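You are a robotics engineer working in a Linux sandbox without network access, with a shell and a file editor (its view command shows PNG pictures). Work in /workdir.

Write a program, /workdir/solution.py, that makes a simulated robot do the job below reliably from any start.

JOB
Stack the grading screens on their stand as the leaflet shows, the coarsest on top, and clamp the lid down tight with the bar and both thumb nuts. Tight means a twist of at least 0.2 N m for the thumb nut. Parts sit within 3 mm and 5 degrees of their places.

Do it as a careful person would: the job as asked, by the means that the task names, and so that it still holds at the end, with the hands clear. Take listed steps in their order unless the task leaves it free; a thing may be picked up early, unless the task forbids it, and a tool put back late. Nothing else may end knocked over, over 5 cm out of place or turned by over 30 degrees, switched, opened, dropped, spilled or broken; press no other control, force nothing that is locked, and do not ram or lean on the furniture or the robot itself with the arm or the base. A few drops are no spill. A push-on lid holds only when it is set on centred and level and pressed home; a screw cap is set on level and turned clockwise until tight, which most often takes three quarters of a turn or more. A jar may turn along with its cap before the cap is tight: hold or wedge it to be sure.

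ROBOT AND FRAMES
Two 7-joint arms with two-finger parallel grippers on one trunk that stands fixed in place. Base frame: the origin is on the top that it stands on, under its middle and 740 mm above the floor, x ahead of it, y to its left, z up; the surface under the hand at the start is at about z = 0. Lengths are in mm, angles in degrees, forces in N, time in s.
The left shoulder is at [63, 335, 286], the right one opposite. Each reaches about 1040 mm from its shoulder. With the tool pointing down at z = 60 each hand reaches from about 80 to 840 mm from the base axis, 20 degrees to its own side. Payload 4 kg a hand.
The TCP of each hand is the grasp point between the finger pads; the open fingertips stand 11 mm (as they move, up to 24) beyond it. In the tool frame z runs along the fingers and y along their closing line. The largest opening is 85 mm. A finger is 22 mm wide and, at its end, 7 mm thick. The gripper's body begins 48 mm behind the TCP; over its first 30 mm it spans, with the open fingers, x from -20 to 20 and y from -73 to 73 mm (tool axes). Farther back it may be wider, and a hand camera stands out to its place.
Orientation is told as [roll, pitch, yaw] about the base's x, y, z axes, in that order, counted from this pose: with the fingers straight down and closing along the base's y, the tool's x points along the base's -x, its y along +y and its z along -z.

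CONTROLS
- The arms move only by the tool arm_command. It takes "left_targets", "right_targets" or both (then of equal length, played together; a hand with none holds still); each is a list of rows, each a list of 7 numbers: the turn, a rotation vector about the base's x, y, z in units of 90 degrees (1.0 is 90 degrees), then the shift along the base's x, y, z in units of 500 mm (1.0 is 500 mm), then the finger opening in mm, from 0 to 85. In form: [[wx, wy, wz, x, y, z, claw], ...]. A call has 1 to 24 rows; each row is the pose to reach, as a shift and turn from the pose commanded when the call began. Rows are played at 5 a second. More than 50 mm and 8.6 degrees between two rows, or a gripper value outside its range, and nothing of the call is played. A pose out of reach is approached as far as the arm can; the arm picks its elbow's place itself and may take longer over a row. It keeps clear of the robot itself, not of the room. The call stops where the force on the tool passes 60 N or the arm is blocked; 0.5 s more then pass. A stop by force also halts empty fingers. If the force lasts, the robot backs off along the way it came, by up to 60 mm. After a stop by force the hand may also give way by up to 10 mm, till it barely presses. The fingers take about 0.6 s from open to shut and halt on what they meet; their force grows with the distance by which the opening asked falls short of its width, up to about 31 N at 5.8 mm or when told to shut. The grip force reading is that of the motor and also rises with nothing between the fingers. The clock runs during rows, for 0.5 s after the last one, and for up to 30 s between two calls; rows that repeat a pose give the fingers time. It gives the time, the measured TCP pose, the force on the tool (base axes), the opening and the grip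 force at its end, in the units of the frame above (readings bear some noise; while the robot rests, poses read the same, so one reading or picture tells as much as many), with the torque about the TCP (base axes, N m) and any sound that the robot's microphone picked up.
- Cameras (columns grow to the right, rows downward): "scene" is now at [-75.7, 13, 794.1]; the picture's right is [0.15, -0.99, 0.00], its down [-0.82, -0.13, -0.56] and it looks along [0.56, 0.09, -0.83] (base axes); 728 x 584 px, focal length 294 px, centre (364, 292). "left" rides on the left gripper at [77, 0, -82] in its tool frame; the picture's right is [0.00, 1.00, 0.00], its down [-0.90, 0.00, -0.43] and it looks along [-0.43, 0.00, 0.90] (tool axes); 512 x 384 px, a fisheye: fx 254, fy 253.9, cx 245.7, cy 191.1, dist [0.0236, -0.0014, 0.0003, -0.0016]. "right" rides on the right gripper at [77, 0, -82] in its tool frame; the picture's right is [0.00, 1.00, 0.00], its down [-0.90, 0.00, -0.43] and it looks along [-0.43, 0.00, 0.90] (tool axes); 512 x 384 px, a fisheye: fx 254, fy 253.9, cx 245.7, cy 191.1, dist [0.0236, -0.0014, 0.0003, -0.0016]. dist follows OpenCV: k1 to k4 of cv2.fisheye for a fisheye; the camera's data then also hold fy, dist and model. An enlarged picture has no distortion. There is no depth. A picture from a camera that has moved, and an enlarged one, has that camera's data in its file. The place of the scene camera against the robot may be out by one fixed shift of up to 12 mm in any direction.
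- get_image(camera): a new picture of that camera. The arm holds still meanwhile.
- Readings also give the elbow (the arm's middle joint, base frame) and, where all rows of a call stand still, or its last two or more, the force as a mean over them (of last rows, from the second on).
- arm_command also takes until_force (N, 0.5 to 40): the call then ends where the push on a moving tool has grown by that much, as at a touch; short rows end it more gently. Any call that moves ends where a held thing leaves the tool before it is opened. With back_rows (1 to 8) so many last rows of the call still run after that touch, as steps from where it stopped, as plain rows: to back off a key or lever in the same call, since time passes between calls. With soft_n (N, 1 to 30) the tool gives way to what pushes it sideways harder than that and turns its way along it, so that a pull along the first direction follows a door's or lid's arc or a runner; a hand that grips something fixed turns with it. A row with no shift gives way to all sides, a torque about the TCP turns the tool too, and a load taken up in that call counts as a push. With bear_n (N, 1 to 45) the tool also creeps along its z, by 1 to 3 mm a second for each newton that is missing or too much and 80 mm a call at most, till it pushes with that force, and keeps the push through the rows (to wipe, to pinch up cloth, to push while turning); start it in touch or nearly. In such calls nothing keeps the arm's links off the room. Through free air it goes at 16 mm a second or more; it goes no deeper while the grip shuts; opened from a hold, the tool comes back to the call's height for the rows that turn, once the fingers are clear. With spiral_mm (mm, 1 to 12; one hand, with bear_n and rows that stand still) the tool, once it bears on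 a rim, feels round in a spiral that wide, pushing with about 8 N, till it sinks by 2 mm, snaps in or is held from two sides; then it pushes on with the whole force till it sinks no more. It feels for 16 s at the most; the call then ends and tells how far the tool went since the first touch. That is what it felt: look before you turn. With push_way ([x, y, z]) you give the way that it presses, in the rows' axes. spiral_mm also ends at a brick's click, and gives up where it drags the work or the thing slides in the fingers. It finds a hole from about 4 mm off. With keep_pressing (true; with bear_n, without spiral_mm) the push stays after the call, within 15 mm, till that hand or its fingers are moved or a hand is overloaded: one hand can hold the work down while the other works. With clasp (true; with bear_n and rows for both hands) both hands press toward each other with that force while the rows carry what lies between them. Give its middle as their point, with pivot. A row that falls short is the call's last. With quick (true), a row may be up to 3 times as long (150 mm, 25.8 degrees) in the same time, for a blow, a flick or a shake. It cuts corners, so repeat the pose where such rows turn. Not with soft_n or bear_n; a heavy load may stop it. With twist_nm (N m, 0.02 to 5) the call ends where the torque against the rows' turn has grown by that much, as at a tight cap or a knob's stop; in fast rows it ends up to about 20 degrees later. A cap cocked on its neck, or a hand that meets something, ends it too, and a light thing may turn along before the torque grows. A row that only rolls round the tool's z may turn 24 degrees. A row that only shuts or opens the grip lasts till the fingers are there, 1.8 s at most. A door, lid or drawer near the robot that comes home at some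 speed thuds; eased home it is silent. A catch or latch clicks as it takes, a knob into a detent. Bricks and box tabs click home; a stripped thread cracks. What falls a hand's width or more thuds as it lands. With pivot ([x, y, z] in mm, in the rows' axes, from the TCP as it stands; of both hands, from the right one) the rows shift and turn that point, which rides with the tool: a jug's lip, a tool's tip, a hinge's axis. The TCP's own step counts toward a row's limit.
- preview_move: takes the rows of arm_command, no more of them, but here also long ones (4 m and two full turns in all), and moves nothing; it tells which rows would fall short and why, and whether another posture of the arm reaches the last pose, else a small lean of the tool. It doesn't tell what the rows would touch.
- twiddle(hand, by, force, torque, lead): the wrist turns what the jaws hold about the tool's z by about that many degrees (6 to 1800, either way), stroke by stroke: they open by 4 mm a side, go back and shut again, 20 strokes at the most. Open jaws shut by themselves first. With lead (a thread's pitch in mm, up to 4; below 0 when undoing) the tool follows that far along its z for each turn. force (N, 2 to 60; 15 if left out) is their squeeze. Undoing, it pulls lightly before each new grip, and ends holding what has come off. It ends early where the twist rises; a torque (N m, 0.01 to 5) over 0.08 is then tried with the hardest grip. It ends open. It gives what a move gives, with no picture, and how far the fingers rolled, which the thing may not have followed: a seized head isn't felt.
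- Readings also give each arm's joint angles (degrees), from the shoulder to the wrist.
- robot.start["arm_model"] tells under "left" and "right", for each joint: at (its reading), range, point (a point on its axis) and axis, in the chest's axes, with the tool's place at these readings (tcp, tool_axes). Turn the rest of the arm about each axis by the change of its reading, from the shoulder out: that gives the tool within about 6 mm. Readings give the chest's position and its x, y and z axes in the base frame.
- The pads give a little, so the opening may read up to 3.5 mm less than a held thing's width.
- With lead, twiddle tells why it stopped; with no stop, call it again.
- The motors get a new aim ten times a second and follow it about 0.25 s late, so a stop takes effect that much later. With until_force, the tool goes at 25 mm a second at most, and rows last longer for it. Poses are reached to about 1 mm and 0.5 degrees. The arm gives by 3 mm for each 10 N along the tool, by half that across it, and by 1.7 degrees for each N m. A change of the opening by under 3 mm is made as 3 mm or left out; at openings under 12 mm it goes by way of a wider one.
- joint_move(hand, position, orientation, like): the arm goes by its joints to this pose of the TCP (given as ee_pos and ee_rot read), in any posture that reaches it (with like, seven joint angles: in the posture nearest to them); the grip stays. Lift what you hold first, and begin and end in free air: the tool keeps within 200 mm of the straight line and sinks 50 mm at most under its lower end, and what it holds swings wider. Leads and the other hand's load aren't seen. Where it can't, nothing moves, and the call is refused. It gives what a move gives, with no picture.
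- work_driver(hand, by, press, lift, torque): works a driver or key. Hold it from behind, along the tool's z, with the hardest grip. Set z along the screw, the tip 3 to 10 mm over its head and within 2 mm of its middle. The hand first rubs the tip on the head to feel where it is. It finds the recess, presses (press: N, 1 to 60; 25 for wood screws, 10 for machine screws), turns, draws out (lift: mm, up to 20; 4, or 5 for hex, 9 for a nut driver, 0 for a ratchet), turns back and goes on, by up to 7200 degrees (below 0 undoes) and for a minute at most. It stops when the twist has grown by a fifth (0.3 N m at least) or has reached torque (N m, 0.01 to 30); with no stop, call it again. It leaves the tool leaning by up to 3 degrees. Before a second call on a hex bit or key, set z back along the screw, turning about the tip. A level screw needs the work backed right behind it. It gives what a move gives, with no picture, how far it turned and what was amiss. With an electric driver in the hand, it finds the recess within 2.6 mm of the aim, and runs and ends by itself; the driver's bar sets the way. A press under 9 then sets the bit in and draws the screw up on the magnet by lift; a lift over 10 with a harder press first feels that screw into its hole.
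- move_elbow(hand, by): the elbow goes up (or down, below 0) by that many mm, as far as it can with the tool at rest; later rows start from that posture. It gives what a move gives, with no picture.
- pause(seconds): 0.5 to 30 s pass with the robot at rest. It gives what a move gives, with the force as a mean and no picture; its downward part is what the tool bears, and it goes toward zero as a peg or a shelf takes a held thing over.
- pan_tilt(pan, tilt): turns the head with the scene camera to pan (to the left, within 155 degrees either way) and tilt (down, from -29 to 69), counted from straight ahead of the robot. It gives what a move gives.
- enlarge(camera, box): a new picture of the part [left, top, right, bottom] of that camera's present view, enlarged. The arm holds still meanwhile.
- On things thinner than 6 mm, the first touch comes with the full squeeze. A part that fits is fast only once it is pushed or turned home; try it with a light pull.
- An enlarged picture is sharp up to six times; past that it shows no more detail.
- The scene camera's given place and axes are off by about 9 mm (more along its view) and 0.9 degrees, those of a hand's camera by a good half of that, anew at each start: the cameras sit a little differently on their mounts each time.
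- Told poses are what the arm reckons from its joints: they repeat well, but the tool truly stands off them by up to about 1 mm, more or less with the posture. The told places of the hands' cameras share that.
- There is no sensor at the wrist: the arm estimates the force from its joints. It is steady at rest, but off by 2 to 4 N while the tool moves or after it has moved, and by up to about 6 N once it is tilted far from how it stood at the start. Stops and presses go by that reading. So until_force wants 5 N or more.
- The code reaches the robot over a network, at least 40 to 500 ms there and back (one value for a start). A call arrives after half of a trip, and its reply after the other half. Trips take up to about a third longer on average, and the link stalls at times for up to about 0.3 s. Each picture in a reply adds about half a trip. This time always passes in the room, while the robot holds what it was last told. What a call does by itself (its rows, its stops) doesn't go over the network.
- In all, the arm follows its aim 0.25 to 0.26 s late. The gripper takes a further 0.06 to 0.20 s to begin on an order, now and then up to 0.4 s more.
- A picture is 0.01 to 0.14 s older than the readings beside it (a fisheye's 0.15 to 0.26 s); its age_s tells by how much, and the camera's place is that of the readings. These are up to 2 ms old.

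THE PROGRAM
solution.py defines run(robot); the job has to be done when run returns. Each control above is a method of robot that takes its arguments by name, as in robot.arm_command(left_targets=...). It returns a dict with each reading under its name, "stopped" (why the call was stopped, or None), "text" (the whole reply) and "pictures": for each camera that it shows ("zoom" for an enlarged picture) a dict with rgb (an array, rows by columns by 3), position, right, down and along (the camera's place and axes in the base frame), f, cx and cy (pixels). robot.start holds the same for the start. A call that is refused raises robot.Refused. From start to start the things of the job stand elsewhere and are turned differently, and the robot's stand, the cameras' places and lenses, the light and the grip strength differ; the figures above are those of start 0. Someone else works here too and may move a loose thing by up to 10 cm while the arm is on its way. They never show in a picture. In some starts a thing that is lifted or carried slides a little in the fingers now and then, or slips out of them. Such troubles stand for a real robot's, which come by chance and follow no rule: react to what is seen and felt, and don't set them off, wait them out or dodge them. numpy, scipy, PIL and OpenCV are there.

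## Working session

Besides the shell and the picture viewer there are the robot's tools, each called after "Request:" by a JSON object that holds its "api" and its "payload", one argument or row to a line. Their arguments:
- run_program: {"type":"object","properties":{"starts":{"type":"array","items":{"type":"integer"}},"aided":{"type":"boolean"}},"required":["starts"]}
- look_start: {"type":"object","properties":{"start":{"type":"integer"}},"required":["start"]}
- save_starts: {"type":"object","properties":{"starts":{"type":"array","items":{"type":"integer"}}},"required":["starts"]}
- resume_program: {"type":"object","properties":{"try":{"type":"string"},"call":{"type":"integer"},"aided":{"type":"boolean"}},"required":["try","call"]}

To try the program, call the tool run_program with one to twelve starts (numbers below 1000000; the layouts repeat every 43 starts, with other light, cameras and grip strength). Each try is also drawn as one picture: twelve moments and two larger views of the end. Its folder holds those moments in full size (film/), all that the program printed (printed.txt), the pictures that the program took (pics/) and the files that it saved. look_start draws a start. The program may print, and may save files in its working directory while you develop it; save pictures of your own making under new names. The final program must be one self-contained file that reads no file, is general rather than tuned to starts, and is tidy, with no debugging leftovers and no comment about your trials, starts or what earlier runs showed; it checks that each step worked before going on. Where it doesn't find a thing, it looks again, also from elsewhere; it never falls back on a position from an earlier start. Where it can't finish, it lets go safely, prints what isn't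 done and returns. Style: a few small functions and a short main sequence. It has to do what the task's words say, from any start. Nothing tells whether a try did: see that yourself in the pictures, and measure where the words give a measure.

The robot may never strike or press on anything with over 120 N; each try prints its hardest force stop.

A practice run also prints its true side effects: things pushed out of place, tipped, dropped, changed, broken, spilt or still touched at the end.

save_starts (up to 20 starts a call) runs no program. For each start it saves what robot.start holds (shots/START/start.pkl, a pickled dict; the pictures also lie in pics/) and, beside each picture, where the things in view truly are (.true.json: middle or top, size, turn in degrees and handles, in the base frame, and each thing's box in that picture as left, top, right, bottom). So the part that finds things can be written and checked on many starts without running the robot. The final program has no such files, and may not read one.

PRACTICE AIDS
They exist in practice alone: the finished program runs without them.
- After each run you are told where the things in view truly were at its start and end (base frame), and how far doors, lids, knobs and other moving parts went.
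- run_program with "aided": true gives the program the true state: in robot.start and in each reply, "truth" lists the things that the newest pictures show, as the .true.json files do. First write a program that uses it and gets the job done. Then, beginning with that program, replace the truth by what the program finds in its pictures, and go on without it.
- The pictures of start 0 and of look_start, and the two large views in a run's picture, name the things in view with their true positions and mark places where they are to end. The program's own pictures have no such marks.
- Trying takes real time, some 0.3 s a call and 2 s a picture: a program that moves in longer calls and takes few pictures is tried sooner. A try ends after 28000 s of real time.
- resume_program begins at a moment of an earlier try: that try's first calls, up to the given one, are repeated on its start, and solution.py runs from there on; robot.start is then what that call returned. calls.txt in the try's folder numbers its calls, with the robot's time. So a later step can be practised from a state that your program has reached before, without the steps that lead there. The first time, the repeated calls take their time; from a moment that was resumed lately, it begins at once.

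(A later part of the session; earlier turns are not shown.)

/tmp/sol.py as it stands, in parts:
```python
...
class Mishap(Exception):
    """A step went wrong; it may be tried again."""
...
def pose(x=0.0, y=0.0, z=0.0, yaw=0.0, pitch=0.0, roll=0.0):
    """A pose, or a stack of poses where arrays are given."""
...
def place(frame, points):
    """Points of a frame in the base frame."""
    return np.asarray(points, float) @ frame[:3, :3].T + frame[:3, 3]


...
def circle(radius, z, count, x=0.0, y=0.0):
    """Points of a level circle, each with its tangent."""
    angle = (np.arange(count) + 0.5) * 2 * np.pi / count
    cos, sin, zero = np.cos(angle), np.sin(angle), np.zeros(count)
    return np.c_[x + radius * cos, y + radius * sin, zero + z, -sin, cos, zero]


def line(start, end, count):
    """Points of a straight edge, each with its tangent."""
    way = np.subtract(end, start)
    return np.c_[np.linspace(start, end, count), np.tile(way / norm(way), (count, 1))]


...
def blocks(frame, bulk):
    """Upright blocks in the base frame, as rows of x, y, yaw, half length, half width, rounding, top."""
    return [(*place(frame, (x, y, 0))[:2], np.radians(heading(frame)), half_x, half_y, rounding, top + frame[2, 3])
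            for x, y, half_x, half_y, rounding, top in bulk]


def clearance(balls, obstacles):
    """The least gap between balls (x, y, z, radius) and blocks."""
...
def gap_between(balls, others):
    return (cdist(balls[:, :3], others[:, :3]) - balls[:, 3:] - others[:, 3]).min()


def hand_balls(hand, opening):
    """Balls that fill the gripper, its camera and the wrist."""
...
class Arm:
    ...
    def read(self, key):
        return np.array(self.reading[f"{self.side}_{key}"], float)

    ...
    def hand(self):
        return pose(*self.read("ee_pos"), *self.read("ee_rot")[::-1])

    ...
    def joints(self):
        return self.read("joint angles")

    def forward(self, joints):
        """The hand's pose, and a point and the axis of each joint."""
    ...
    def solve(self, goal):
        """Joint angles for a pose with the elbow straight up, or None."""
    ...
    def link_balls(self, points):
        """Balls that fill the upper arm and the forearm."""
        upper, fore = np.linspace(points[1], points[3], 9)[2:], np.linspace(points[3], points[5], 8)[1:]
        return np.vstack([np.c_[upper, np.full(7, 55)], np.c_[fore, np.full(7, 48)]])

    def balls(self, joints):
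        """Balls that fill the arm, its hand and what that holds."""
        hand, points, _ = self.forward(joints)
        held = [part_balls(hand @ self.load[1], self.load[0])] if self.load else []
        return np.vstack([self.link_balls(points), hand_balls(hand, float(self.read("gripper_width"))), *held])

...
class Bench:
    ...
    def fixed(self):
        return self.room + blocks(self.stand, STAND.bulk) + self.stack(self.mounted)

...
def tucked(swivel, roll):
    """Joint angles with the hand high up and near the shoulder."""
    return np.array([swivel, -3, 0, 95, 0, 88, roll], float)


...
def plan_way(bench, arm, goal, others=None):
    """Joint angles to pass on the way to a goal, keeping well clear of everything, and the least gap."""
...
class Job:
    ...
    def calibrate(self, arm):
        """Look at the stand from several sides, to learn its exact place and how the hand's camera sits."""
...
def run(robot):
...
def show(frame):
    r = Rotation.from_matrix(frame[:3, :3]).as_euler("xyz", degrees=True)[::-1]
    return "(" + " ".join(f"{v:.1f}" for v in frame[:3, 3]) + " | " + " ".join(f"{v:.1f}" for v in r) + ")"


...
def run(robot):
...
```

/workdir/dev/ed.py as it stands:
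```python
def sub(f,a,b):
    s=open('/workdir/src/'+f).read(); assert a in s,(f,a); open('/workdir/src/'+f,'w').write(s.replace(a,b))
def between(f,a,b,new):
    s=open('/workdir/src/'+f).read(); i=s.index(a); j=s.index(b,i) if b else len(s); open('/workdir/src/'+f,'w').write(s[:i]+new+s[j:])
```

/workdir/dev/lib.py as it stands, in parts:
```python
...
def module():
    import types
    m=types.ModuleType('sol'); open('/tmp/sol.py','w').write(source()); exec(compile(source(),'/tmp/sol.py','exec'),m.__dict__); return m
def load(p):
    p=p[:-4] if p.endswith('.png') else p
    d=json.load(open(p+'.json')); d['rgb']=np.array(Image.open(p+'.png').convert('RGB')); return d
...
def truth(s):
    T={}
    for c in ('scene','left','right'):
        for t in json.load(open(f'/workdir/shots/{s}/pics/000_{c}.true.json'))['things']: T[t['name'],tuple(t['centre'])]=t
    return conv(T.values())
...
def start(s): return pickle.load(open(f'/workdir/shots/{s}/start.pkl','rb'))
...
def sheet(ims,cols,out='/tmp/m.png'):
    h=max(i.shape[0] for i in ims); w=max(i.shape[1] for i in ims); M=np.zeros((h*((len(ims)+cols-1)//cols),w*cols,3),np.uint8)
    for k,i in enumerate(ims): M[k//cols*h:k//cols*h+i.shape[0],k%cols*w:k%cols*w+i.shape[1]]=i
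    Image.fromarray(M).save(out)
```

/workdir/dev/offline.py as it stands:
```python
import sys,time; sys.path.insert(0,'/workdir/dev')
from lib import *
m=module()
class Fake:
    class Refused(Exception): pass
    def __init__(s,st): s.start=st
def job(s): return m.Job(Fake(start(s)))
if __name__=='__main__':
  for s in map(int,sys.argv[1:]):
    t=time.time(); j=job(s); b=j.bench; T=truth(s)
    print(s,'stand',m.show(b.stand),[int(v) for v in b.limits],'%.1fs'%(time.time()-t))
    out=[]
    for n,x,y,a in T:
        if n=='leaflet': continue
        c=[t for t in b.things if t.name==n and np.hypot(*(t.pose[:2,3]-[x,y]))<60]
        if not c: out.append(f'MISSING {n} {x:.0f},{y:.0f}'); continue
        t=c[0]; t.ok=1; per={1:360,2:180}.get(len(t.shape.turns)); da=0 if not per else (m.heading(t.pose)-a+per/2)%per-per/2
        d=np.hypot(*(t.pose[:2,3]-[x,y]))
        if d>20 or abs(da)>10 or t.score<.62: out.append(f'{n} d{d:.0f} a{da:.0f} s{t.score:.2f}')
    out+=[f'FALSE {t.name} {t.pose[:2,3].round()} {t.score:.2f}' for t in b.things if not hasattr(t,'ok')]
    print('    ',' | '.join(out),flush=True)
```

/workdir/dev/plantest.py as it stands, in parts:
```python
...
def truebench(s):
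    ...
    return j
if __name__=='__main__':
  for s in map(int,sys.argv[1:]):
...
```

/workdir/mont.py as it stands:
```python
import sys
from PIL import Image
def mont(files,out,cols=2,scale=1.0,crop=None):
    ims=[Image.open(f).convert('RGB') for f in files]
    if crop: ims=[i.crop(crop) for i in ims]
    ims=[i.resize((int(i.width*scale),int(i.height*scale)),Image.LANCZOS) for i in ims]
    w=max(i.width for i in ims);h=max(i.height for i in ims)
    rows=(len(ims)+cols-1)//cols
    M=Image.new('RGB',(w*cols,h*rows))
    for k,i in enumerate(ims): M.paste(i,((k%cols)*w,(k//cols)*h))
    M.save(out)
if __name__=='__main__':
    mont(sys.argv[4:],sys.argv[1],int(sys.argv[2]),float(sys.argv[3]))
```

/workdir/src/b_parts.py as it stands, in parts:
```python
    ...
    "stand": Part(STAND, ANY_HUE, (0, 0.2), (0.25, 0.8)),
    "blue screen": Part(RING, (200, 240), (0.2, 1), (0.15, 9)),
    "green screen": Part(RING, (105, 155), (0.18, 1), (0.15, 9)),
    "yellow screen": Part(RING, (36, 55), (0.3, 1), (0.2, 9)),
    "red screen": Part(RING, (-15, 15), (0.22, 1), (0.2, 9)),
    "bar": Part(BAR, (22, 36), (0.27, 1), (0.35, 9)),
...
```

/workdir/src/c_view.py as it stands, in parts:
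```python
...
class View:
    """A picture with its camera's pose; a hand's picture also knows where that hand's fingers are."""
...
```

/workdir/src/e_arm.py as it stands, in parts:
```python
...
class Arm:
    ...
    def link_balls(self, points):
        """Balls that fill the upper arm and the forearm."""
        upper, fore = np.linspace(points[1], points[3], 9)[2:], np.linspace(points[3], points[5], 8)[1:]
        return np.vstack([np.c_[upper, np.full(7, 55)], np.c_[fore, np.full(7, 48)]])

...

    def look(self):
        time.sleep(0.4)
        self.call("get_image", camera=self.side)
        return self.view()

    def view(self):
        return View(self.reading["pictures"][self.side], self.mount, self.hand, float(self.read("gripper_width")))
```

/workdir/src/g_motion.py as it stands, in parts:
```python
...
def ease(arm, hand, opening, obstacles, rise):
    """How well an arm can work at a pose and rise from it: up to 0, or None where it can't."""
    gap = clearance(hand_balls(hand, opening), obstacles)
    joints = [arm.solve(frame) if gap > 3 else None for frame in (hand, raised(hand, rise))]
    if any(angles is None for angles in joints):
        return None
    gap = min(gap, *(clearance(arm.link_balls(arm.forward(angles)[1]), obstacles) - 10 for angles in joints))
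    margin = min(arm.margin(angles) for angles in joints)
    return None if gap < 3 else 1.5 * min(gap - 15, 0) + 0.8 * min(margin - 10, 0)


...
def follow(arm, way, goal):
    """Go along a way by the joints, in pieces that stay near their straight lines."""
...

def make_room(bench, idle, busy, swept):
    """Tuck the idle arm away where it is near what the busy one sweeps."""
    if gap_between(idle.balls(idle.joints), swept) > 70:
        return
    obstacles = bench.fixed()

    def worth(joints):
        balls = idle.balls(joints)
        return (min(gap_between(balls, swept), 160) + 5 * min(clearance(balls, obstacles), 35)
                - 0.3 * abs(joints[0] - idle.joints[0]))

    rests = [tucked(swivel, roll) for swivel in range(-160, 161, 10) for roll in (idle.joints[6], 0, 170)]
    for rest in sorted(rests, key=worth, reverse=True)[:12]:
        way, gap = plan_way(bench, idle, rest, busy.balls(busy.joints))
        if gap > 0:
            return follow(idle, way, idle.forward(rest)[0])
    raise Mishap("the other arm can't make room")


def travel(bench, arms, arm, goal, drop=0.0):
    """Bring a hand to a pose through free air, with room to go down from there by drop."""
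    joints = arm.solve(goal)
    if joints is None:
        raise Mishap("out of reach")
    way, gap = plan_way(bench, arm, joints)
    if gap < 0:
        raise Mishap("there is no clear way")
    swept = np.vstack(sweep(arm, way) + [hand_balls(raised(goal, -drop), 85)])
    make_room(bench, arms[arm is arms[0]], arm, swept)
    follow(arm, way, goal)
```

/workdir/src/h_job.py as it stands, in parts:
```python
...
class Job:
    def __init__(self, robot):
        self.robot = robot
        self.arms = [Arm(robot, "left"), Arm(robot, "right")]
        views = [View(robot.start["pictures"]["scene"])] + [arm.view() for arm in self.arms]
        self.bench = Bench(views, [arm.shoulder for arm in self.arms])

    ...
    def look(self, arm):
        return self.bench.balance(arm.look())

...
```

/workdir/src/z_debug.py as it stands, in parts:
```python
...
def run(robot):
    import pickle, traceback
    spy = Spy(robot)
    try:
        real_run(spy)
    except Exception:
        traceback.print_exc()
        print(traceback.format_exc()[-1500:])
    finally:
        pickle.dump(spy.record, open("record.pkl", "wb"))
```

```bash
cd /workdir; cat > /tmp/t.py <<'E'
import sys; sys.path.insert(0,'/workdir/dev')
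from plantest import *
j=job(0); b=j.bench; a=j.arms[0]
print(a.model)
print(m.show(a.forward(a.joints)[0]), m.show(a.hand))
g=b.stand@m.pose(71,0,320); print(m.show(g))
q=a.solve(g); print(q)
print(m.clearance(m.hand_balls(g,45),b.fixed()))
lb=a.link_balls(a.forward(q)[1])
for x in lb: print(x,[round(m.clearance(x[None],[o])) for o in b.fixed()])
E
python /tmp/t.py
```

```text
{'at': array([ 27.89,  41.92, -18.49,  42.29,  12.34,  97.13, 139.7 ]), 'range': array([[-175.,  175.],
       [-126.,  126.],
       [-175.,  175.],
       [   2.,  145.],
       [-175.,  175.],
       [-117.,  117.],
       [-175.,  175.]]), 'point': array([[  60. ,  330. , -128.3],
       [  62.5,  334.8,    0. ],
       [ 189.7,  274.6,  156.6],
       [ 309.8,  204.2,  314.5],
       [ 463.3,   65.8,  341.7],
       [ 543.4,   -2.3,  354.9],
       [ 543.3,   -2.4,  187.4]]), 'axis': array([[ 0.  ,  0.  , -1.  ],
       [ 0.47,  0.88,  0.  ],
       [ 0.59, -0.31,  0.74],
       [ 0.65,  0.73, -0.21],
       [ 0.76, -0.64,  0.12],
       [ 0.65,  0.76,  0.  ],
       [ 0.  ,  0.  , -1.  ]]), 'slides': array([0., 0., 0., 0., 0., 0., 0.]), 'tcp': array([543.3,  -2.4,  45.4]), 'tool_axes': array([[-1.,  0., -0.],
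       [ 0.,  1.,  0.],
       [ 0.,  0., -1.]])}
(543.1 -2.8 331.4 | -0.0 -0.0 -0.1) (543.4 -2.6 331.1 | 0.0 0.0 0.0)
(263.0 -13.0 320.0 | 180.0 0.0 0.0)
[ 59.2   12.56   0.    89.77   0.    77.68 -59.19]
124.92799684583568
[ 76.34 313.14 388.49  55.  ] [218, -12, 537, 613, 741, 593, 604, 632, 260, 422, 348, 452]
[ 82.19 303.3  439.84  55.  ] [210, 40, 533, 607, 731, 609, 612, 633, 289, 456, 365, 463]
[ 88.04 293.47 491.19  55.  ] [202, 91, 534, 601, 721, 628, 624, 637, 322, 493, 389, 480]
[ 93.89 283.64 542.54  55.  ] [194, 143, 540, 595, 712, 651, 640, 646, 359, 533, 417, 501]
[ 99.75 273.81 593.88  55.  ] [187, 194, 551, 589, 702, 677, 660, 658, 400, 574, 449, 526]
[105.6  263.97 645.23  55.  ] [179, 247, 565, 583, 692, 706, 682, 674, 443, 617, 484, 554]
[111.45 254.14 696.58  55.  ] [173, 299, 584, 578, 682, 737, 708, 693, 487, 662, 522, 586]
[133.12 215.99 687.    48.  ] [155, 304, 556, 563, 651, 712, 681, 665, 509, 647, 501, 559]
[154.79 177.83 677.41  48.  ] [137, 308, 523, 541, 613, 681, 648, 631, 527, 627, 476, 526]
[176.46 139.67 667.83  48.  ] [125, 318, 491, 520, 575, 652, 616, 598, 547, 610, 453, 495]
[198.13 101.52 658.25  48.  ] [122, 332, 461, 498, 537, 624, 587, 566, 571, 595, 433, 466]
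[219.8   63.36 648.67  48.  ] [128, 352, 433, 476, 498, 598, 559, 537, 595, 584, 417, 440]
[241.47  25.21 639.08  48.  ] [142, 375, 408, 455, 460, 575, 533, 509, 621, 573, 405, 416]
[263.14 -12.95 629.5   48.  ] [162, 401, 385, 433, 422, 554, 509, 484, 649, 563, 396, 396]
```

View /workdir/start0/pics/000_scene.png

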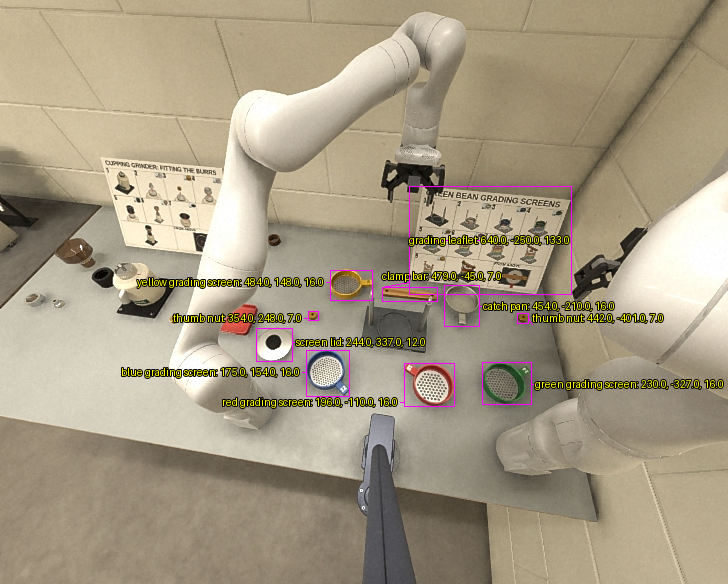

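```bash
cd /workdir; python - <<'E'
import sys; sys.path.insert(0,'dev')
from ed import *
sub('e_arm.py',"np.linspace(points[1], points[3], 9)[2:], np.linspace(points[3], points[5], 8)[1:]\n        return np.vstack([np.c_[upper, np.full(7, 55)]","np.linspace(points[1], points[3], 9)[4:], np.linspace(points[3], points[5], 8)[1:]\n        return np.vstack([np.c_[upper, np.full(5, 55)]")
E
(timeout 550 python dev/plantest.py 0 1 2 3 4 5 6 7 8 9 > /tmp/p1.txt 2>&1 &  timeout 550 python dev/plantest.py 10 11 12 13 14 15 16 17 18 19 > /tmp/p2.txt 2>&1; wait); cat /tmp/p1.txt /tmp/p2.txt
```

```text
0 [6, 6] 0s blue:r w-4 l0 | green:l w-4 l10 | red:l w-4 l10 | bar:l SHIFT w-7 l0
1 [6, 6] 0s lid:l w-5 l10
2 [0, 6] 1s green:r w-5 l0 | lid:r w-11 l10 | nut:r SHIFT w-12 l30
3 [0, 6] 0s green:r w-14 l20 | lid:r w-8 l10
4 [6, 6] 1s yellow:l SHIFT w-8 l0 rim | red:l w-4 l0
5 [6, 6] 0s red:l w-4 l10 | bar:l w-12 l20
6 [6, 6] 0s pan:l w-4 l10 | bar:l w-9 l0
7 [0, 6] 20s pan NONE | green:r w-4 l10 | yellow:r SHIFT w-8 l0 rim | yellow:r w-6 l10 | lid:r w-5 l10 | nut:r SHIFT w-12 l30
8 [5, 5] 0s lid:r w-5 l10 | bar:l SHIFT w-11 l10 | bar:l w-4 l10 | nut:l w-15 l0 | nut:l w-4 l0
9 [6, 6] 0s red:l w-4 l10
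10 [5, 5] 1s green:l w-4 l10 | yellow:l w-4 l0 | red:l w-4 l10 | bar:l SHIFT w-11 l10 | bar:l w-4 l10 | nut:r SHIFT w-5 l10
11 [6, 6] 0s green:l w-4 l10 | red:r w-4 l0 | nut:l SHIFT w-8 l20
12 [5, 5] 0s pan:r w-5 l10 | green:r w-4 l10 | bar:l w-3 l0 | nut:l w-13 l0 | nut:r w-8 l0
13 [6, 6] 0s green:l w-11 l10 | bar:l w-8 l20
14 [6, 6] 0s bar:l SHIFT w-20 l30
15 [0, 6] 1s blue:r w-6 l10 | green:r w-4 l10 | bar:r w-14 l20 | nut:l SHIFT w-5 l0 | nut:r w-5 l0 | nut:r SHIFT w-8 l20 | nut:r w-6 l0
16 [6, 6] 1s green:l w-4 l10 | red:l w-3 l0 | nut:r SHIFT w-7 l10
17 [6, 6] 19s pan NONE | green:l SHIFT w-8 l0 rim | green:r w-4 l10 | bar:l SHIFT w-15 l20 | nut:r SHIFT w-8 l20
18 [0, 6] 1s pan:r SHIFT w-12 l30 | pan:r w-8 l20 | blue:r SHIFT w-3 l0 | lid:r w-9 l10
19 [6, 6] 1s blue:l w-15 l20 | green:l w-10 l20 | yellow screen NONE | bar:l SHIFT w-23 l0 | nut:l SHIFT w-29 l30
```

```bash
cd /workdir; cat > dev/topview.py <<'E'
import sys; sys.path.insert(0,'/workdir/dev')
from plantest import *
import cv2
def top(b,T=(),S=0.4,extra=()):
    im=np.full((int(1150*S),int(1500*S),3),255,np.uint8)
    def px(p): return (int((750-p[1])*S),int((1000-p[0])*S))
    def blk(o,c,th=1):
        x,y,a,hx,hy,r,t=o; pts=[]
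        for k,(sx,sy) in enumerate(((1,1),(-1,1),(-1,-1),(1,-1))):
            for u in np.linspace(0,np.pi/2,6)+k*np.pi/2:
                z=(sx*hx+r*np.cos(u)+1j*(sy*hy+r*np.sin(u)))*np.exp(1j*a); pts.append(px((x+z.real,y+z.imag)))
        cv2.polylines(im,[np.array(pts)],True,c,th,cv2.LINE_AA)
    for o in b.fixed(): blk(o,(90,90,90))
    C={'blue screen':(0,0,255),'green screen':(0,160,0),'yellow screen':(220,180,0),'red screen':(255,0,0),'pan':(120,120,160),'lid':(0,0,0),'bar':(255,120,0),'nut':(160,120,0)}
    for t in b.things:
        for o in m.blocks(t.pose,t.shape.bulk): blk(o,C[t.name],2)
    cv2.line(im,px(b.stand[:2,3]),px(m.place(b.stand,(100,0,0))),(255,0,255),1)
    for n,x,y,a in T:
        if n=='leaflet':
            d=np.array([np.cos(np.radians(a)),np.sin(np.radians(a))])
            cv2.circle(im,px((x,y)),4,(0,200,200),-1)
    return im
if __name__=='__main__':
    ims=[]
    for s in map(int,sys.argv[1:]):
        j=truebench(s); im=top(j.bench,truth(s)); cv2.putText(im,str(s),(10,25),0,0.8,(0,0,0),2); ims.append(im)
    sheet(ims,3)
E
python dev/topview.py 7 17 19 0 14 18; python mont.py /tmp/m2.png 2 1 shots/7/pics/000_scene.png shots/17/pics/000_scene.png shots/19/pics/000_scene.png shots/14/pics/000_scene.png
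```

```text
(no output)
```

View /tmp/m.png

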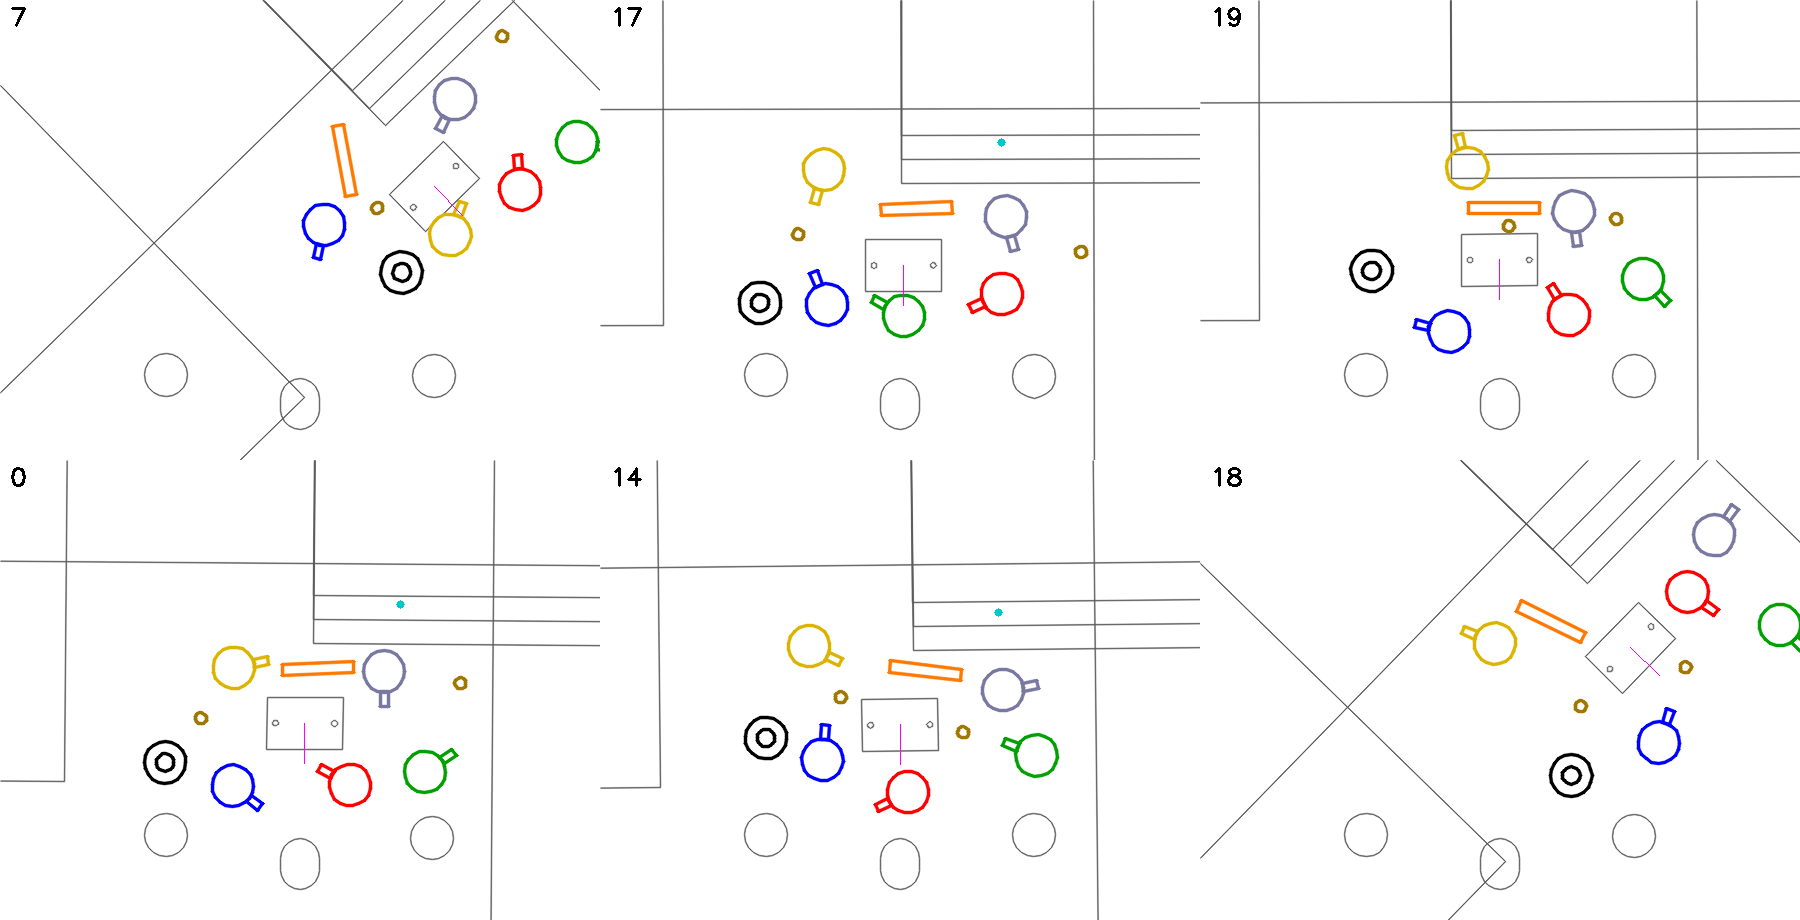

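View /tmp/m2.png

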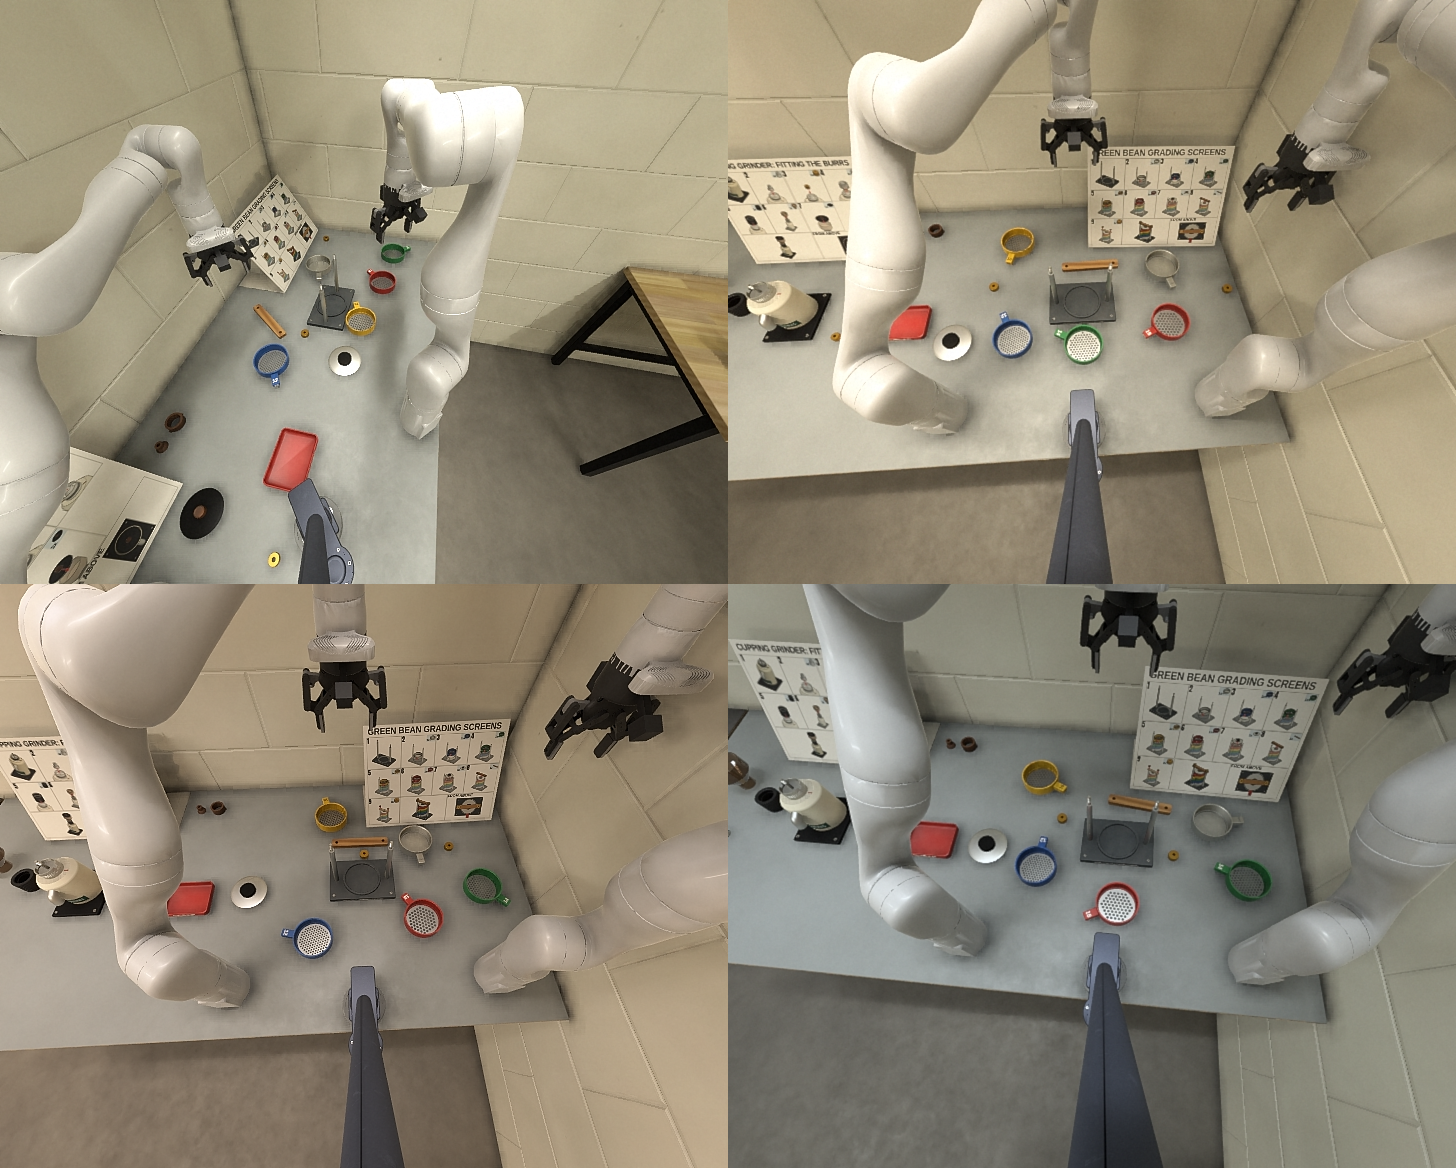

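```bash
cd /workdir; cat src/*.py > solution.py; python -c "import ast;ast.parse(open('solution.py').read())"
```

```text
(no output)
```

Request:
{"api": "run_program", "payload": {
  "starts": [0],
  "aided": true
}}

```text
start 0: the program ran to its end; ended at 18 s after 3 calls; force stops 0; side effects: none; picture: runs/011_start0/film.png
truly, at the start (base frame, mm): catch pan middle [454.0, -210.0, 16.0], turned -90.0 degrees; blue grading screen middle [175.0, 154.0, 16.0], turned -38.0 degrees; green grading screen middle [230.0, -327.0, 16.0], turned 34.0 degrees; yellow grading screen middle [484.0, 148.0, 16.0], turned 12.0 degrees; red grading screen middle [196.0, -110.0, 16.0], turned 151.0 degrees; screen lid middle [244.0, 337.0, 12.0], turned -163.0 degrees; clamp bar middle [479.0, -45.0, 7.0], turned 92.0 degrees; thumb nut middle [354.0, 248.0, 7.0], turned 69.0 degrees; thumb nut middle [442.0, -401.0, 7.0], turned 24.0 degrees; grading leaflet middle [640.0, -250.0, 133.0], turned -90.0 degrees
truly, at the end (base frame, mm): catch pan middle [454.0, -210.0, 16.0], turned -90.0 degrees; blue grading screen middle [175.0, 154.0, 16.0], turned -38.0 degrees; green grading screen middle [230.0, -327.0, 16.0], turned 34.0 degrees; yellow grading screen middle [484.0, 148.0, 16.0], turned 12.0 degrees; red grading screen middle [196.0, -110.0, 16.0], turned 151.0 degrees; screen lid middle [244.0, 337.0, 12.0], turned -163.0 degrees; clamp bar middle [479.0, -45.0, 7.0], turned 92.0 degrees; thumb nut middle [354.0, 248.0, 7.0], turned 69.0 degrees; thumb nut middle [442.0, -401.0, 7.0], turned 24.0 degrees
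Traceback (most recent call last):
  File "solution.py", line 1090, in run
    real_run(spy)
    ~~~~~~~~^^^^^
  File "solution.py", line 1046, in run
    job.calibrate(arm)
    ~~~~~~~~~~~~~^^^^^
  File "solution.py", line 854, in calibrate
    views.append(self.look(arm))
                 ~~~~~~~~~^^^^^
  File "solution.py", line 842, in look
    return self.bench.balance(arm.look())
                              ~~~~~~~~^^
  File "solution.py", line 542, in look
    return self.view()
           ~~~~~~~~~^^
  File "solution.py", line 545, in view
    return View(self.reading["pictures"][self.side], self.mount, self.hand, float(self.read("gripper_width")))
                                                                 ^^^^^^^^^
  File "solution.py", line 445, in hand
    return pose(*self.read("ee_pos"), *self.read("ee_rot")[::-1])
                 ~~~~~~~~~^^^^^^^^^^
  File "solution.py", line 441, in read
    return np.array(self.reading[f"{self.side}_{key}"], float)
                    ~~~~~~~~~~~~^^^^^^^^^^^^^^^^^^^^^^
KeyError: 'left_ee_pos'
Traceback (most recent call last):
  File "solution.py", line 1090, in run
    real_run(spy)
    ~~~~~~~~^^^^^
  File "solution.py", line 1046, in run
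    job.calibrate(arm)
    ~~~~~~~~~~~~~^^^^^
  File "solution.py", line 854, in calibrate
    views.append(self.look(arm))
                 ~~~~~~~~~^^^^^
  File "solution.py", line 842, in look
    return self.bench.balance(arm.look())
                              ~~~~~~~~^^
  File "solution.py", line 542, in look
    return self.view()
           ~~~~~~~~~^^
  File "solution.py", line 545, in view
    return View(self.reading["pictures"][self.side], self.mount, self.hand, float(self.read("gripper_width")))
                                                                 ^^^^^^^^^
  File "solution.py", line 445, in hand
    return pose(*self.read("ee_pos"), *self.read("ee_rot")[::-1])
                 ~~~~~~~~~^^^^^^^^^^
  File "solution.py", line 441, in read
    return np.array(self.reading[f"{self.side}_{key}"], float)
                    ~~~~~~~~~~~~^^^^^^^^^^^^^^^^^^^^^^
KeyError: 'left_ee_pos'
```

```bash
cd /workdir; python - <<'E'
import sys; sys.path.insert(0,'dev')
from ed import *
between('e_arm.py','    def look(self):',None,'''    def look(self):
        time.sleep(0.4)
        return self.view(self.robot.get_image(camera=self.side))

    def view(self, reply):
        return View(reply["pictures"][self.side], self.mount, self.hand, float(self.read("gripper_width")))

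''')
sub('h_job.py','[arm.view() for arm in self.arms]','[arm.view(robot.start) for arm in self.arms]')
sub('z_debug.py','        traceback.print_exc()\n','')
E
cat src/*.py > solution.py
```

```text
(no output)
```

Request:
{"api": "run_program", "payload": {
  "starts": [0],
  "aided": true
}}

```text
start 0: the program ran to its end; ended at 152 s after 58 calls; force stops 0; side effects: none; picture: runs/012_start0/film.png
truly, at the start (base frame, mm): catch pan middle [454.0, -210.0, 16.0], turned -90.0 degrees; blue grading screen middle [175.0, 154.0, 16.0], turned -38.0 degrees; green grading screen middle [230.0, -327.0, 16.0], turned 34.0 degrees; yellow grading screen middle [484.0, 148.0, 16.0], turned 12.0 degrees; red grading screen middle [196.0, -110.0, 16.0], turned 151.0 degrees; screen lid middle [244.0, 337.0, 12.0], turned -163.0 degrees; clamp bar middle [479.0, -45.0, 7.0], turned 92.0 degrees; thumb nut middle [354.0, 248.0, 7.0], turned 69.0 degrees; thumb nut middle [442.0, -401.0, 7.0], turned 24.0 degrees; grading leaflet middle [640.0, -250.0, 133.0], turned -90.0 degrees
truly, at the end (base frame, mm): catch pan middle [454.0, -210.0, 16.0], turned -90.0 degrees; blue grading screen middle [175.0, 154.0, 16.0], turned -38.0 degrees; green grading screen middle [230.0, -327.0, 16.0], turned 34.0 degrees; yellow grading screen middle [484.0, 148.0, 16.0], turned 12.0 degrees; red grading screen middle [196.0, -110.0, 16.0], turned 151.0 degrees; screen lid middle [244.0, 337.0, 12.0], turned -163.0 degrees; clamp bar middle [479.0, -45.0, 7.0], turned 92.0 degrees; thumb nut middle [354.0, 248.0, 7.0], turned 69.0 degrees; thumb nut middle [442.0, -401.0, 7.0], turned 24.0 degrees; grading leaflet middle [640.0, -250.0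, 133.0], turned -90.0 degrees; scrap tray middle [306.0, 490.0, 11.0], turned -90.0 degrees
[13 t49] calibrated left 6 (-1.1 -3.7 2.7 | -0.3 -0.1 -0.1) (346.5 -8.4 0.4 | -179.8 -0.0 -0.1) 0.97
[13 t49] room (np.int64(-395), np.int64(475), np.int64(-195), np.int64(25))
[28 t96] calibrated right 6 (3.0 4.3 -3.2 | -0.1 0.1 -0.3) (345.5 -9.0 1.1 | 179.8 0.0 -0.1) 0.95
[28 t96] room (np.int64(-395), np.int64(475), np.int64(-195), np.int64(25))
[28 t96] take pan left True 0.00 (404.0 -208.0 27.5 | 180.0 0.0 0.0) (275.5 -8.7 43.9 | -179.8 -0.0 -0.1)
[29 t102] pan: the other arm can't make room
[31 t105] take pan left True 0.00 (404.0 -208.0 27.5 | 180.0 0.0 0.0) (275.5 -8.7 43.9 | -179.8 -0.0 -0.1)
[32 t107] pan: the other arm can't make room
[34 t110] take pan left True 0.00 (404.0 -208.0 27.5 | 180.0 0.0 0.0) (275.5 -8.7 43.9 | -179.8 -0.0 -0.1)
[35 t112] pan: the other arm can't make room
[37 t116] take pan left True 0.00 (404.0 -208.0 27.5 | 180.0 0.0 0.0) (275.5 -8.7 43.9 | -179.8 -0.0 -0.1)
[38 t117] pan: the other arm can't make room
[40 t121] take pan left True 0.00 (404.0 -208.0 27.5 | 180.0 0.0 0.0) (275.5 -8.7 43.9 | -179.8 -0.0 -0.1)
[41 t122] pan: the other arm can't make room
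[43 t126] take pan left True 0.00 (404.0 -208.0 27.5 | 180.0 0.0 0.0) (275.5 -8.7 43.9 | -179.8 -0.0 -0.1)
[44 t127] pan: the other arm can't make room
[46 t131] take pan left True 0.00 (404.0 -208.0 27.5 | 180.0 0.0 0.0) (275.5 -8.7 43.9 | -179.8 -0.0 -0.1)
[47 t132] pan: the other arm can't make room
[49 t136] take pan left True 0.00 (404.0 -208.0 27.5 | 180.0 0.0 0.0) (275.5 -8.7 43.9 | -179.8 -0.0 -0.1)
[50 t137] pan: the other arm can't make room
[52 t141] take pan left True 0.00 (404.0 -208.0 27.5 | 180.0 0.0 0.0) (275.5 -8.7 43.9 | -179.8 -0.0 -0.1)
[53 t142] pan: the other arm can't make room
[55 t146] take pan left True 0.00 (404.0 -208.0 27.5 | 180.0 0.0 0.0) (275.5 -8.7 43.9 | -179.8 -0.0 -0.1)
[56 t148] pan: the other arm can't make room
Traceback (most recent call last):
  File "solution.py", line 1089, in run
    real_run(spy)
    ~~~~~~~~^^^^^
  File "solution.py", line 1047, in run
    job.mount(name, seat)
    ~~~~~~~~~^^^^^^^^^^^^
  File "solution.py", line 1039, in mount
    raise Mishap(f"the {name} is not in place")
<run_path>.Mishap: the pan is not in place
```

View /workdir/runs/012_start0/film.png

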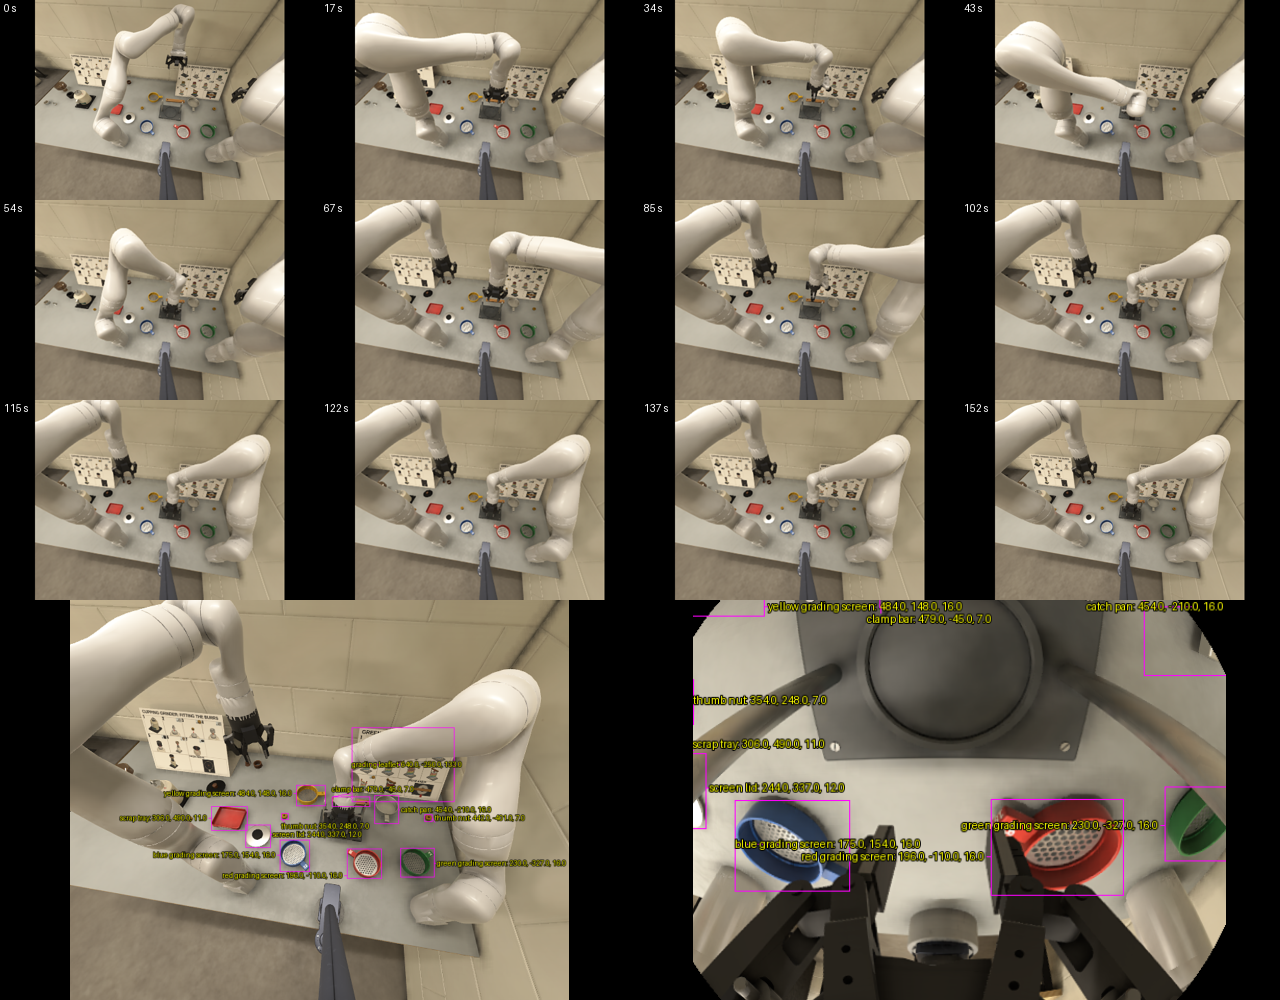

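```bash
cd /workdir; ls runs/012_start0 runs/012_start0/pics; head -32 runs/012_start0/calls.txt | cut -c1-260
```

```text
runs/012_start0:
calls.txt
film
film.png
pics
printed.txt
record.pkl
solution.py

runs/012_start0/pics:
000_left.json
000_left.png
000_right.json
000_right.png
000_scene.json
000_scene.png
005_left.json
005_left.png
008_left.json
008_left.png
011_left.json
011_left.png
014_left.json
014_left.png
016_left.json
016_left.png
019_left.json
019_left.png
027_right.json
027_right.png
030_right.json
030_right.png
033_right.json
033_right.png
035_right.json
035_right.png
038_right.json
038_right.png
040_right.json
040_right.png
1 5.5 s arm_command
2 16.6 s joint_move
3 17.4 s get_image
4 22.9 s joint_move
5 23.6 s get_image
6 33.8 s joint_move
7 34.6 s get_image
8 42.6 s joint_move
9 43.4 s get_image
10 46.6 s joint_move
11 47.4 s get_image
12 49.2 s joint_move
13 50.0 s get_image
14 54.3 s arm_command
15 57.1 s joint_move
16 59.9 s joint_move
17 67.0 s joint_move
18 67.8 s get_image
19 74.2 s joint_move
20 75.0 s get_image
21 85.2 s joint_move
22 86.0 s get_image
23 89.4 s joint_move
24 90.2 s get_image
25 93.5 s joint_move
26 94.2 s get_image
27 96.4 s joint_move
28 97.2 s get_image
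29 101.5 s arm_command
30 103.9 s arm_command
31 105.2 s arm_command
32 106.6 s arm_command
```

```bash
cd /workdir; cat > dev/replay.py <<'E'
import sys; sys.path.insert(0,'/workdir/dev')
from lib import *
class End(Exception): pass
def runpics(run):
    return sorted(f[:-4] for f in glob.glob(f'/workdir/runs/{run}/pics/*.png'))
class Replay:
    class Refused(Exception): pass
    def __init__(s,run,upto=None):
        s.rec=pickle.load(open(f'/workdir/runs/{run}/record.pkl','rb')); s.k=0; s.upto=upto or len(s.rec)
        n=int(run.split('start')[1]); s.pics=[p for p in runpics(run) if not os.path.basename(p).startswith('000')]
        s.start=pickle.load(open(f'/workdir/runs/{run}/start.pkl','rb')) if os.path.exists(f'/workdir/runs/{run}/start.pkl') else start(n)
    def __getattr__(s,name):
        def call(**kw):
            if s.k>=s.upto: raise End(name)
            n,nm,k,rep=s.rec[s.k]; s.k+=1
            if nm!=name: raise End(f'diverged at {n}: {name} vs {nm}')
            rep=dict(rep)
            if name in('get_image','enlarge'):
                p=s.pics.pop(0); rep['pictures']={p.split('_')[-1]:load(p)}
            return rep
        return call
E
cat > /tmp/t.py <<'E'
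import sys; sys.path.insert(0,'/workdir/dev')
from replay import *
m=module(); m.time.sleep=lambda s:0
j=m.Job(Replay('012_start0'))
for a in j.arms: j.calibrate(a)
b=j.bench; L,R=j.arms
print(R.joints, m.show(R.hand))
for t in b.things: print(t.name,m.show(t.pose),t.score)
print(truth(0))
for sw in range(-160,161,20):
    rest=m.tucked(sw,R.joints[6]); way,gap=m.plan_way(b,R,rest,L.balls(L.joints))
    print(sw,R.forward(rest)[0][:3,3],round(m.clearance(R.balls(rest),b.fixed())),round(gap),len(way))
E
python /tmp/t.py
```

```text
[0 t0] calibrated left 6 (-1.1 -3.7 2.7 | -0.3 -0.1 -0.1) (346.5 -8.4 0.4 | -179.8 -0.0 -0.1) 0.97
[0 t0] room (np.int64(-395), np.int64(475), np.int64(-195), np.int64(25))
[0 t0] calibrated right 6 (3.0 4.3 -3.2 | -0.1 0.1 -0.3) (345.5 -9.0 1.1 | 179.8 0.0 -0.1) 0.95
[0 t0] room (np.int64(-395), np.int64(475), np.int64(-195), np.int64(25))
[ 48.2  31.3  -0.4 106.3 -11.4  50.8 -41.1] (280.5 -5.5 110.6 | 179.6 -11.9 -0.1)
blue screen (186.5 168.0 0.0 | -132.0 0.0 0.0) 0.9371285438537598
green screen (219.5 -312.0 0.0 | -58.0 0.0 0.0) 0.8665059208869934
yellow screen (484.0 167.0 0.0 | -78.0 0.0 0.0) 0.8512868881225586
red screen (186.5 -123.0 0.0 | 62.0 0.0 0.0) 0.9569400548934937
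lid (243.5 336.0 0.0 | 0.0 0.0 0.0) 0.8317826390266418
pan (475.0 -208.0 0.0 | 180.0 0.0 0.0) 0.8402924537658691
nut (354.5 252.0 0.0 | 0.0 0.0 0.0) 0.8591747283935547
nut (438.5 -399.0 0.0 | 0.0 0.0 0.0) 0.781537652015686
bar (480.5 -45.0 0.0 | 91.0 0.0 0.0) 0.8968464136123657
[('pan', np.float64(471.5), np.float64(-210.0), -180.0), ('blue screen', np.float64(185.774075818199), np.float64(167.79018818811764), -128.0), ('green screen', np.float64(220.21412418926192), np.float64(-312.4918424802868), -56.0), ('yellow screen', np.float64(480.3615454106892), np.float64(165.1175830128416), -78.0), ('red screen', np.float64(187.5158316456891), np.float64(-125.30584487493942), 61.0), ('lid', 244.0, 337.0, -163.0), ('bar', 479.0, -45.0, 92.0), ('nut', 354.0, 248.0, 69.0), ('nut', 442.0, -401.0, 24.0), ('leaflet', 640.0, -250.0, -90.0)]
-160 [-214.08 -431.13  385.57] -16 -224 6
-140 [-162.97 -518.77  385.57] -107 -224 6
-120 [ -84.95 -583.65  385.57] -169 -224 6
-100 [  10.54 -617.93  385.57] -214 -238 3
-80 [ 112.   -617.48  385.57] -224 -225 3
-60 [ 207.19 -582.36  385.57] -198 -198 3
-40 [ 284.62 -516.8   385.57] -132 -132 3
-20 [ 334.97 -428.71  385.57] -35 -35 3
0 [ 352.14 -328.71  385.57] 76 23 3
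20 [ 334.08 -228.87  385.57] 85 23 3
40 [ 282.97 -141.23  385.57] 79 23 3
60 [204.95 -76.35 385.57] 76 27 2
80 [109.46 -42.07 385.57] 4 4 2
100 [  8.   -42.52 385.57] -63 -69 2
120 [-87.19 -77.64 385.57] -33 -93 3
140 [-164.62 -143.2   385.57] 77 -94 2
160 [-214.97 -231.29  385.57] 95 -89 2
```

```bash
cd /workdir; python - <<'E'
import sys; sys.path.insert(0,'dev')
from ed import *
between('g_motion.py','def make_room','def travel','''def make_room(bench, idle, busy, swept):
    """Fold the idle arm away, or raise it, where it is near what the busy one sweeps."""
    if gap_between(idle.balls(idle.joints), swept) > 70:
        return

    def worth(joints):
        return min(gap_between(idle.balls(joints), swept), 150) - 0.3 * np.abs(joints - idle.joints).max()

    rests = [tucked(swivel, roll) - [0, 0, 0, 50 * high, 0, 30 * high, 0]
             for swivel in range(-120, 121, 10) for roll in (idle.joints[6], 0) for high in (0, 1)]
    for rest in sorted((rest for rest in rests if clearance(idle.balls(rest), bench.fixed()) > 35), key=worth, reverse=True):
        way, gap = plan_way(bench, idle, rest, busy.balls(busy.joints))
        if gap > 0 and gap_between(idle.balls(rest), swept) > 20:
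            return follow(idle, way, idle.forward(rest)[0])
    raise Mishap("the other arm can't make room")


''')
sub('g_motion.py','''    return None if gap < 3 else 1.5 * min(gap - 15, 0) + 0.8 * min(margin - 10, 0)''','''    across = max(-hand[1, 3] * np.sign(arm.shoulder[1]), 0)
    return None if gap < 3 else 1.5 * min(gap - 15, 0) + 0.8 * min(margin - 10, 0) - across / 80''')
sub('z_debug.py','''        pickle.dump(spy.record''','''        pickle.dump({**robot.start}, open("start.pkl", "wb"))
        pickle.dump(spy.record''')
E
cat src/*.py > solution.py
```

```text
(no output)
```

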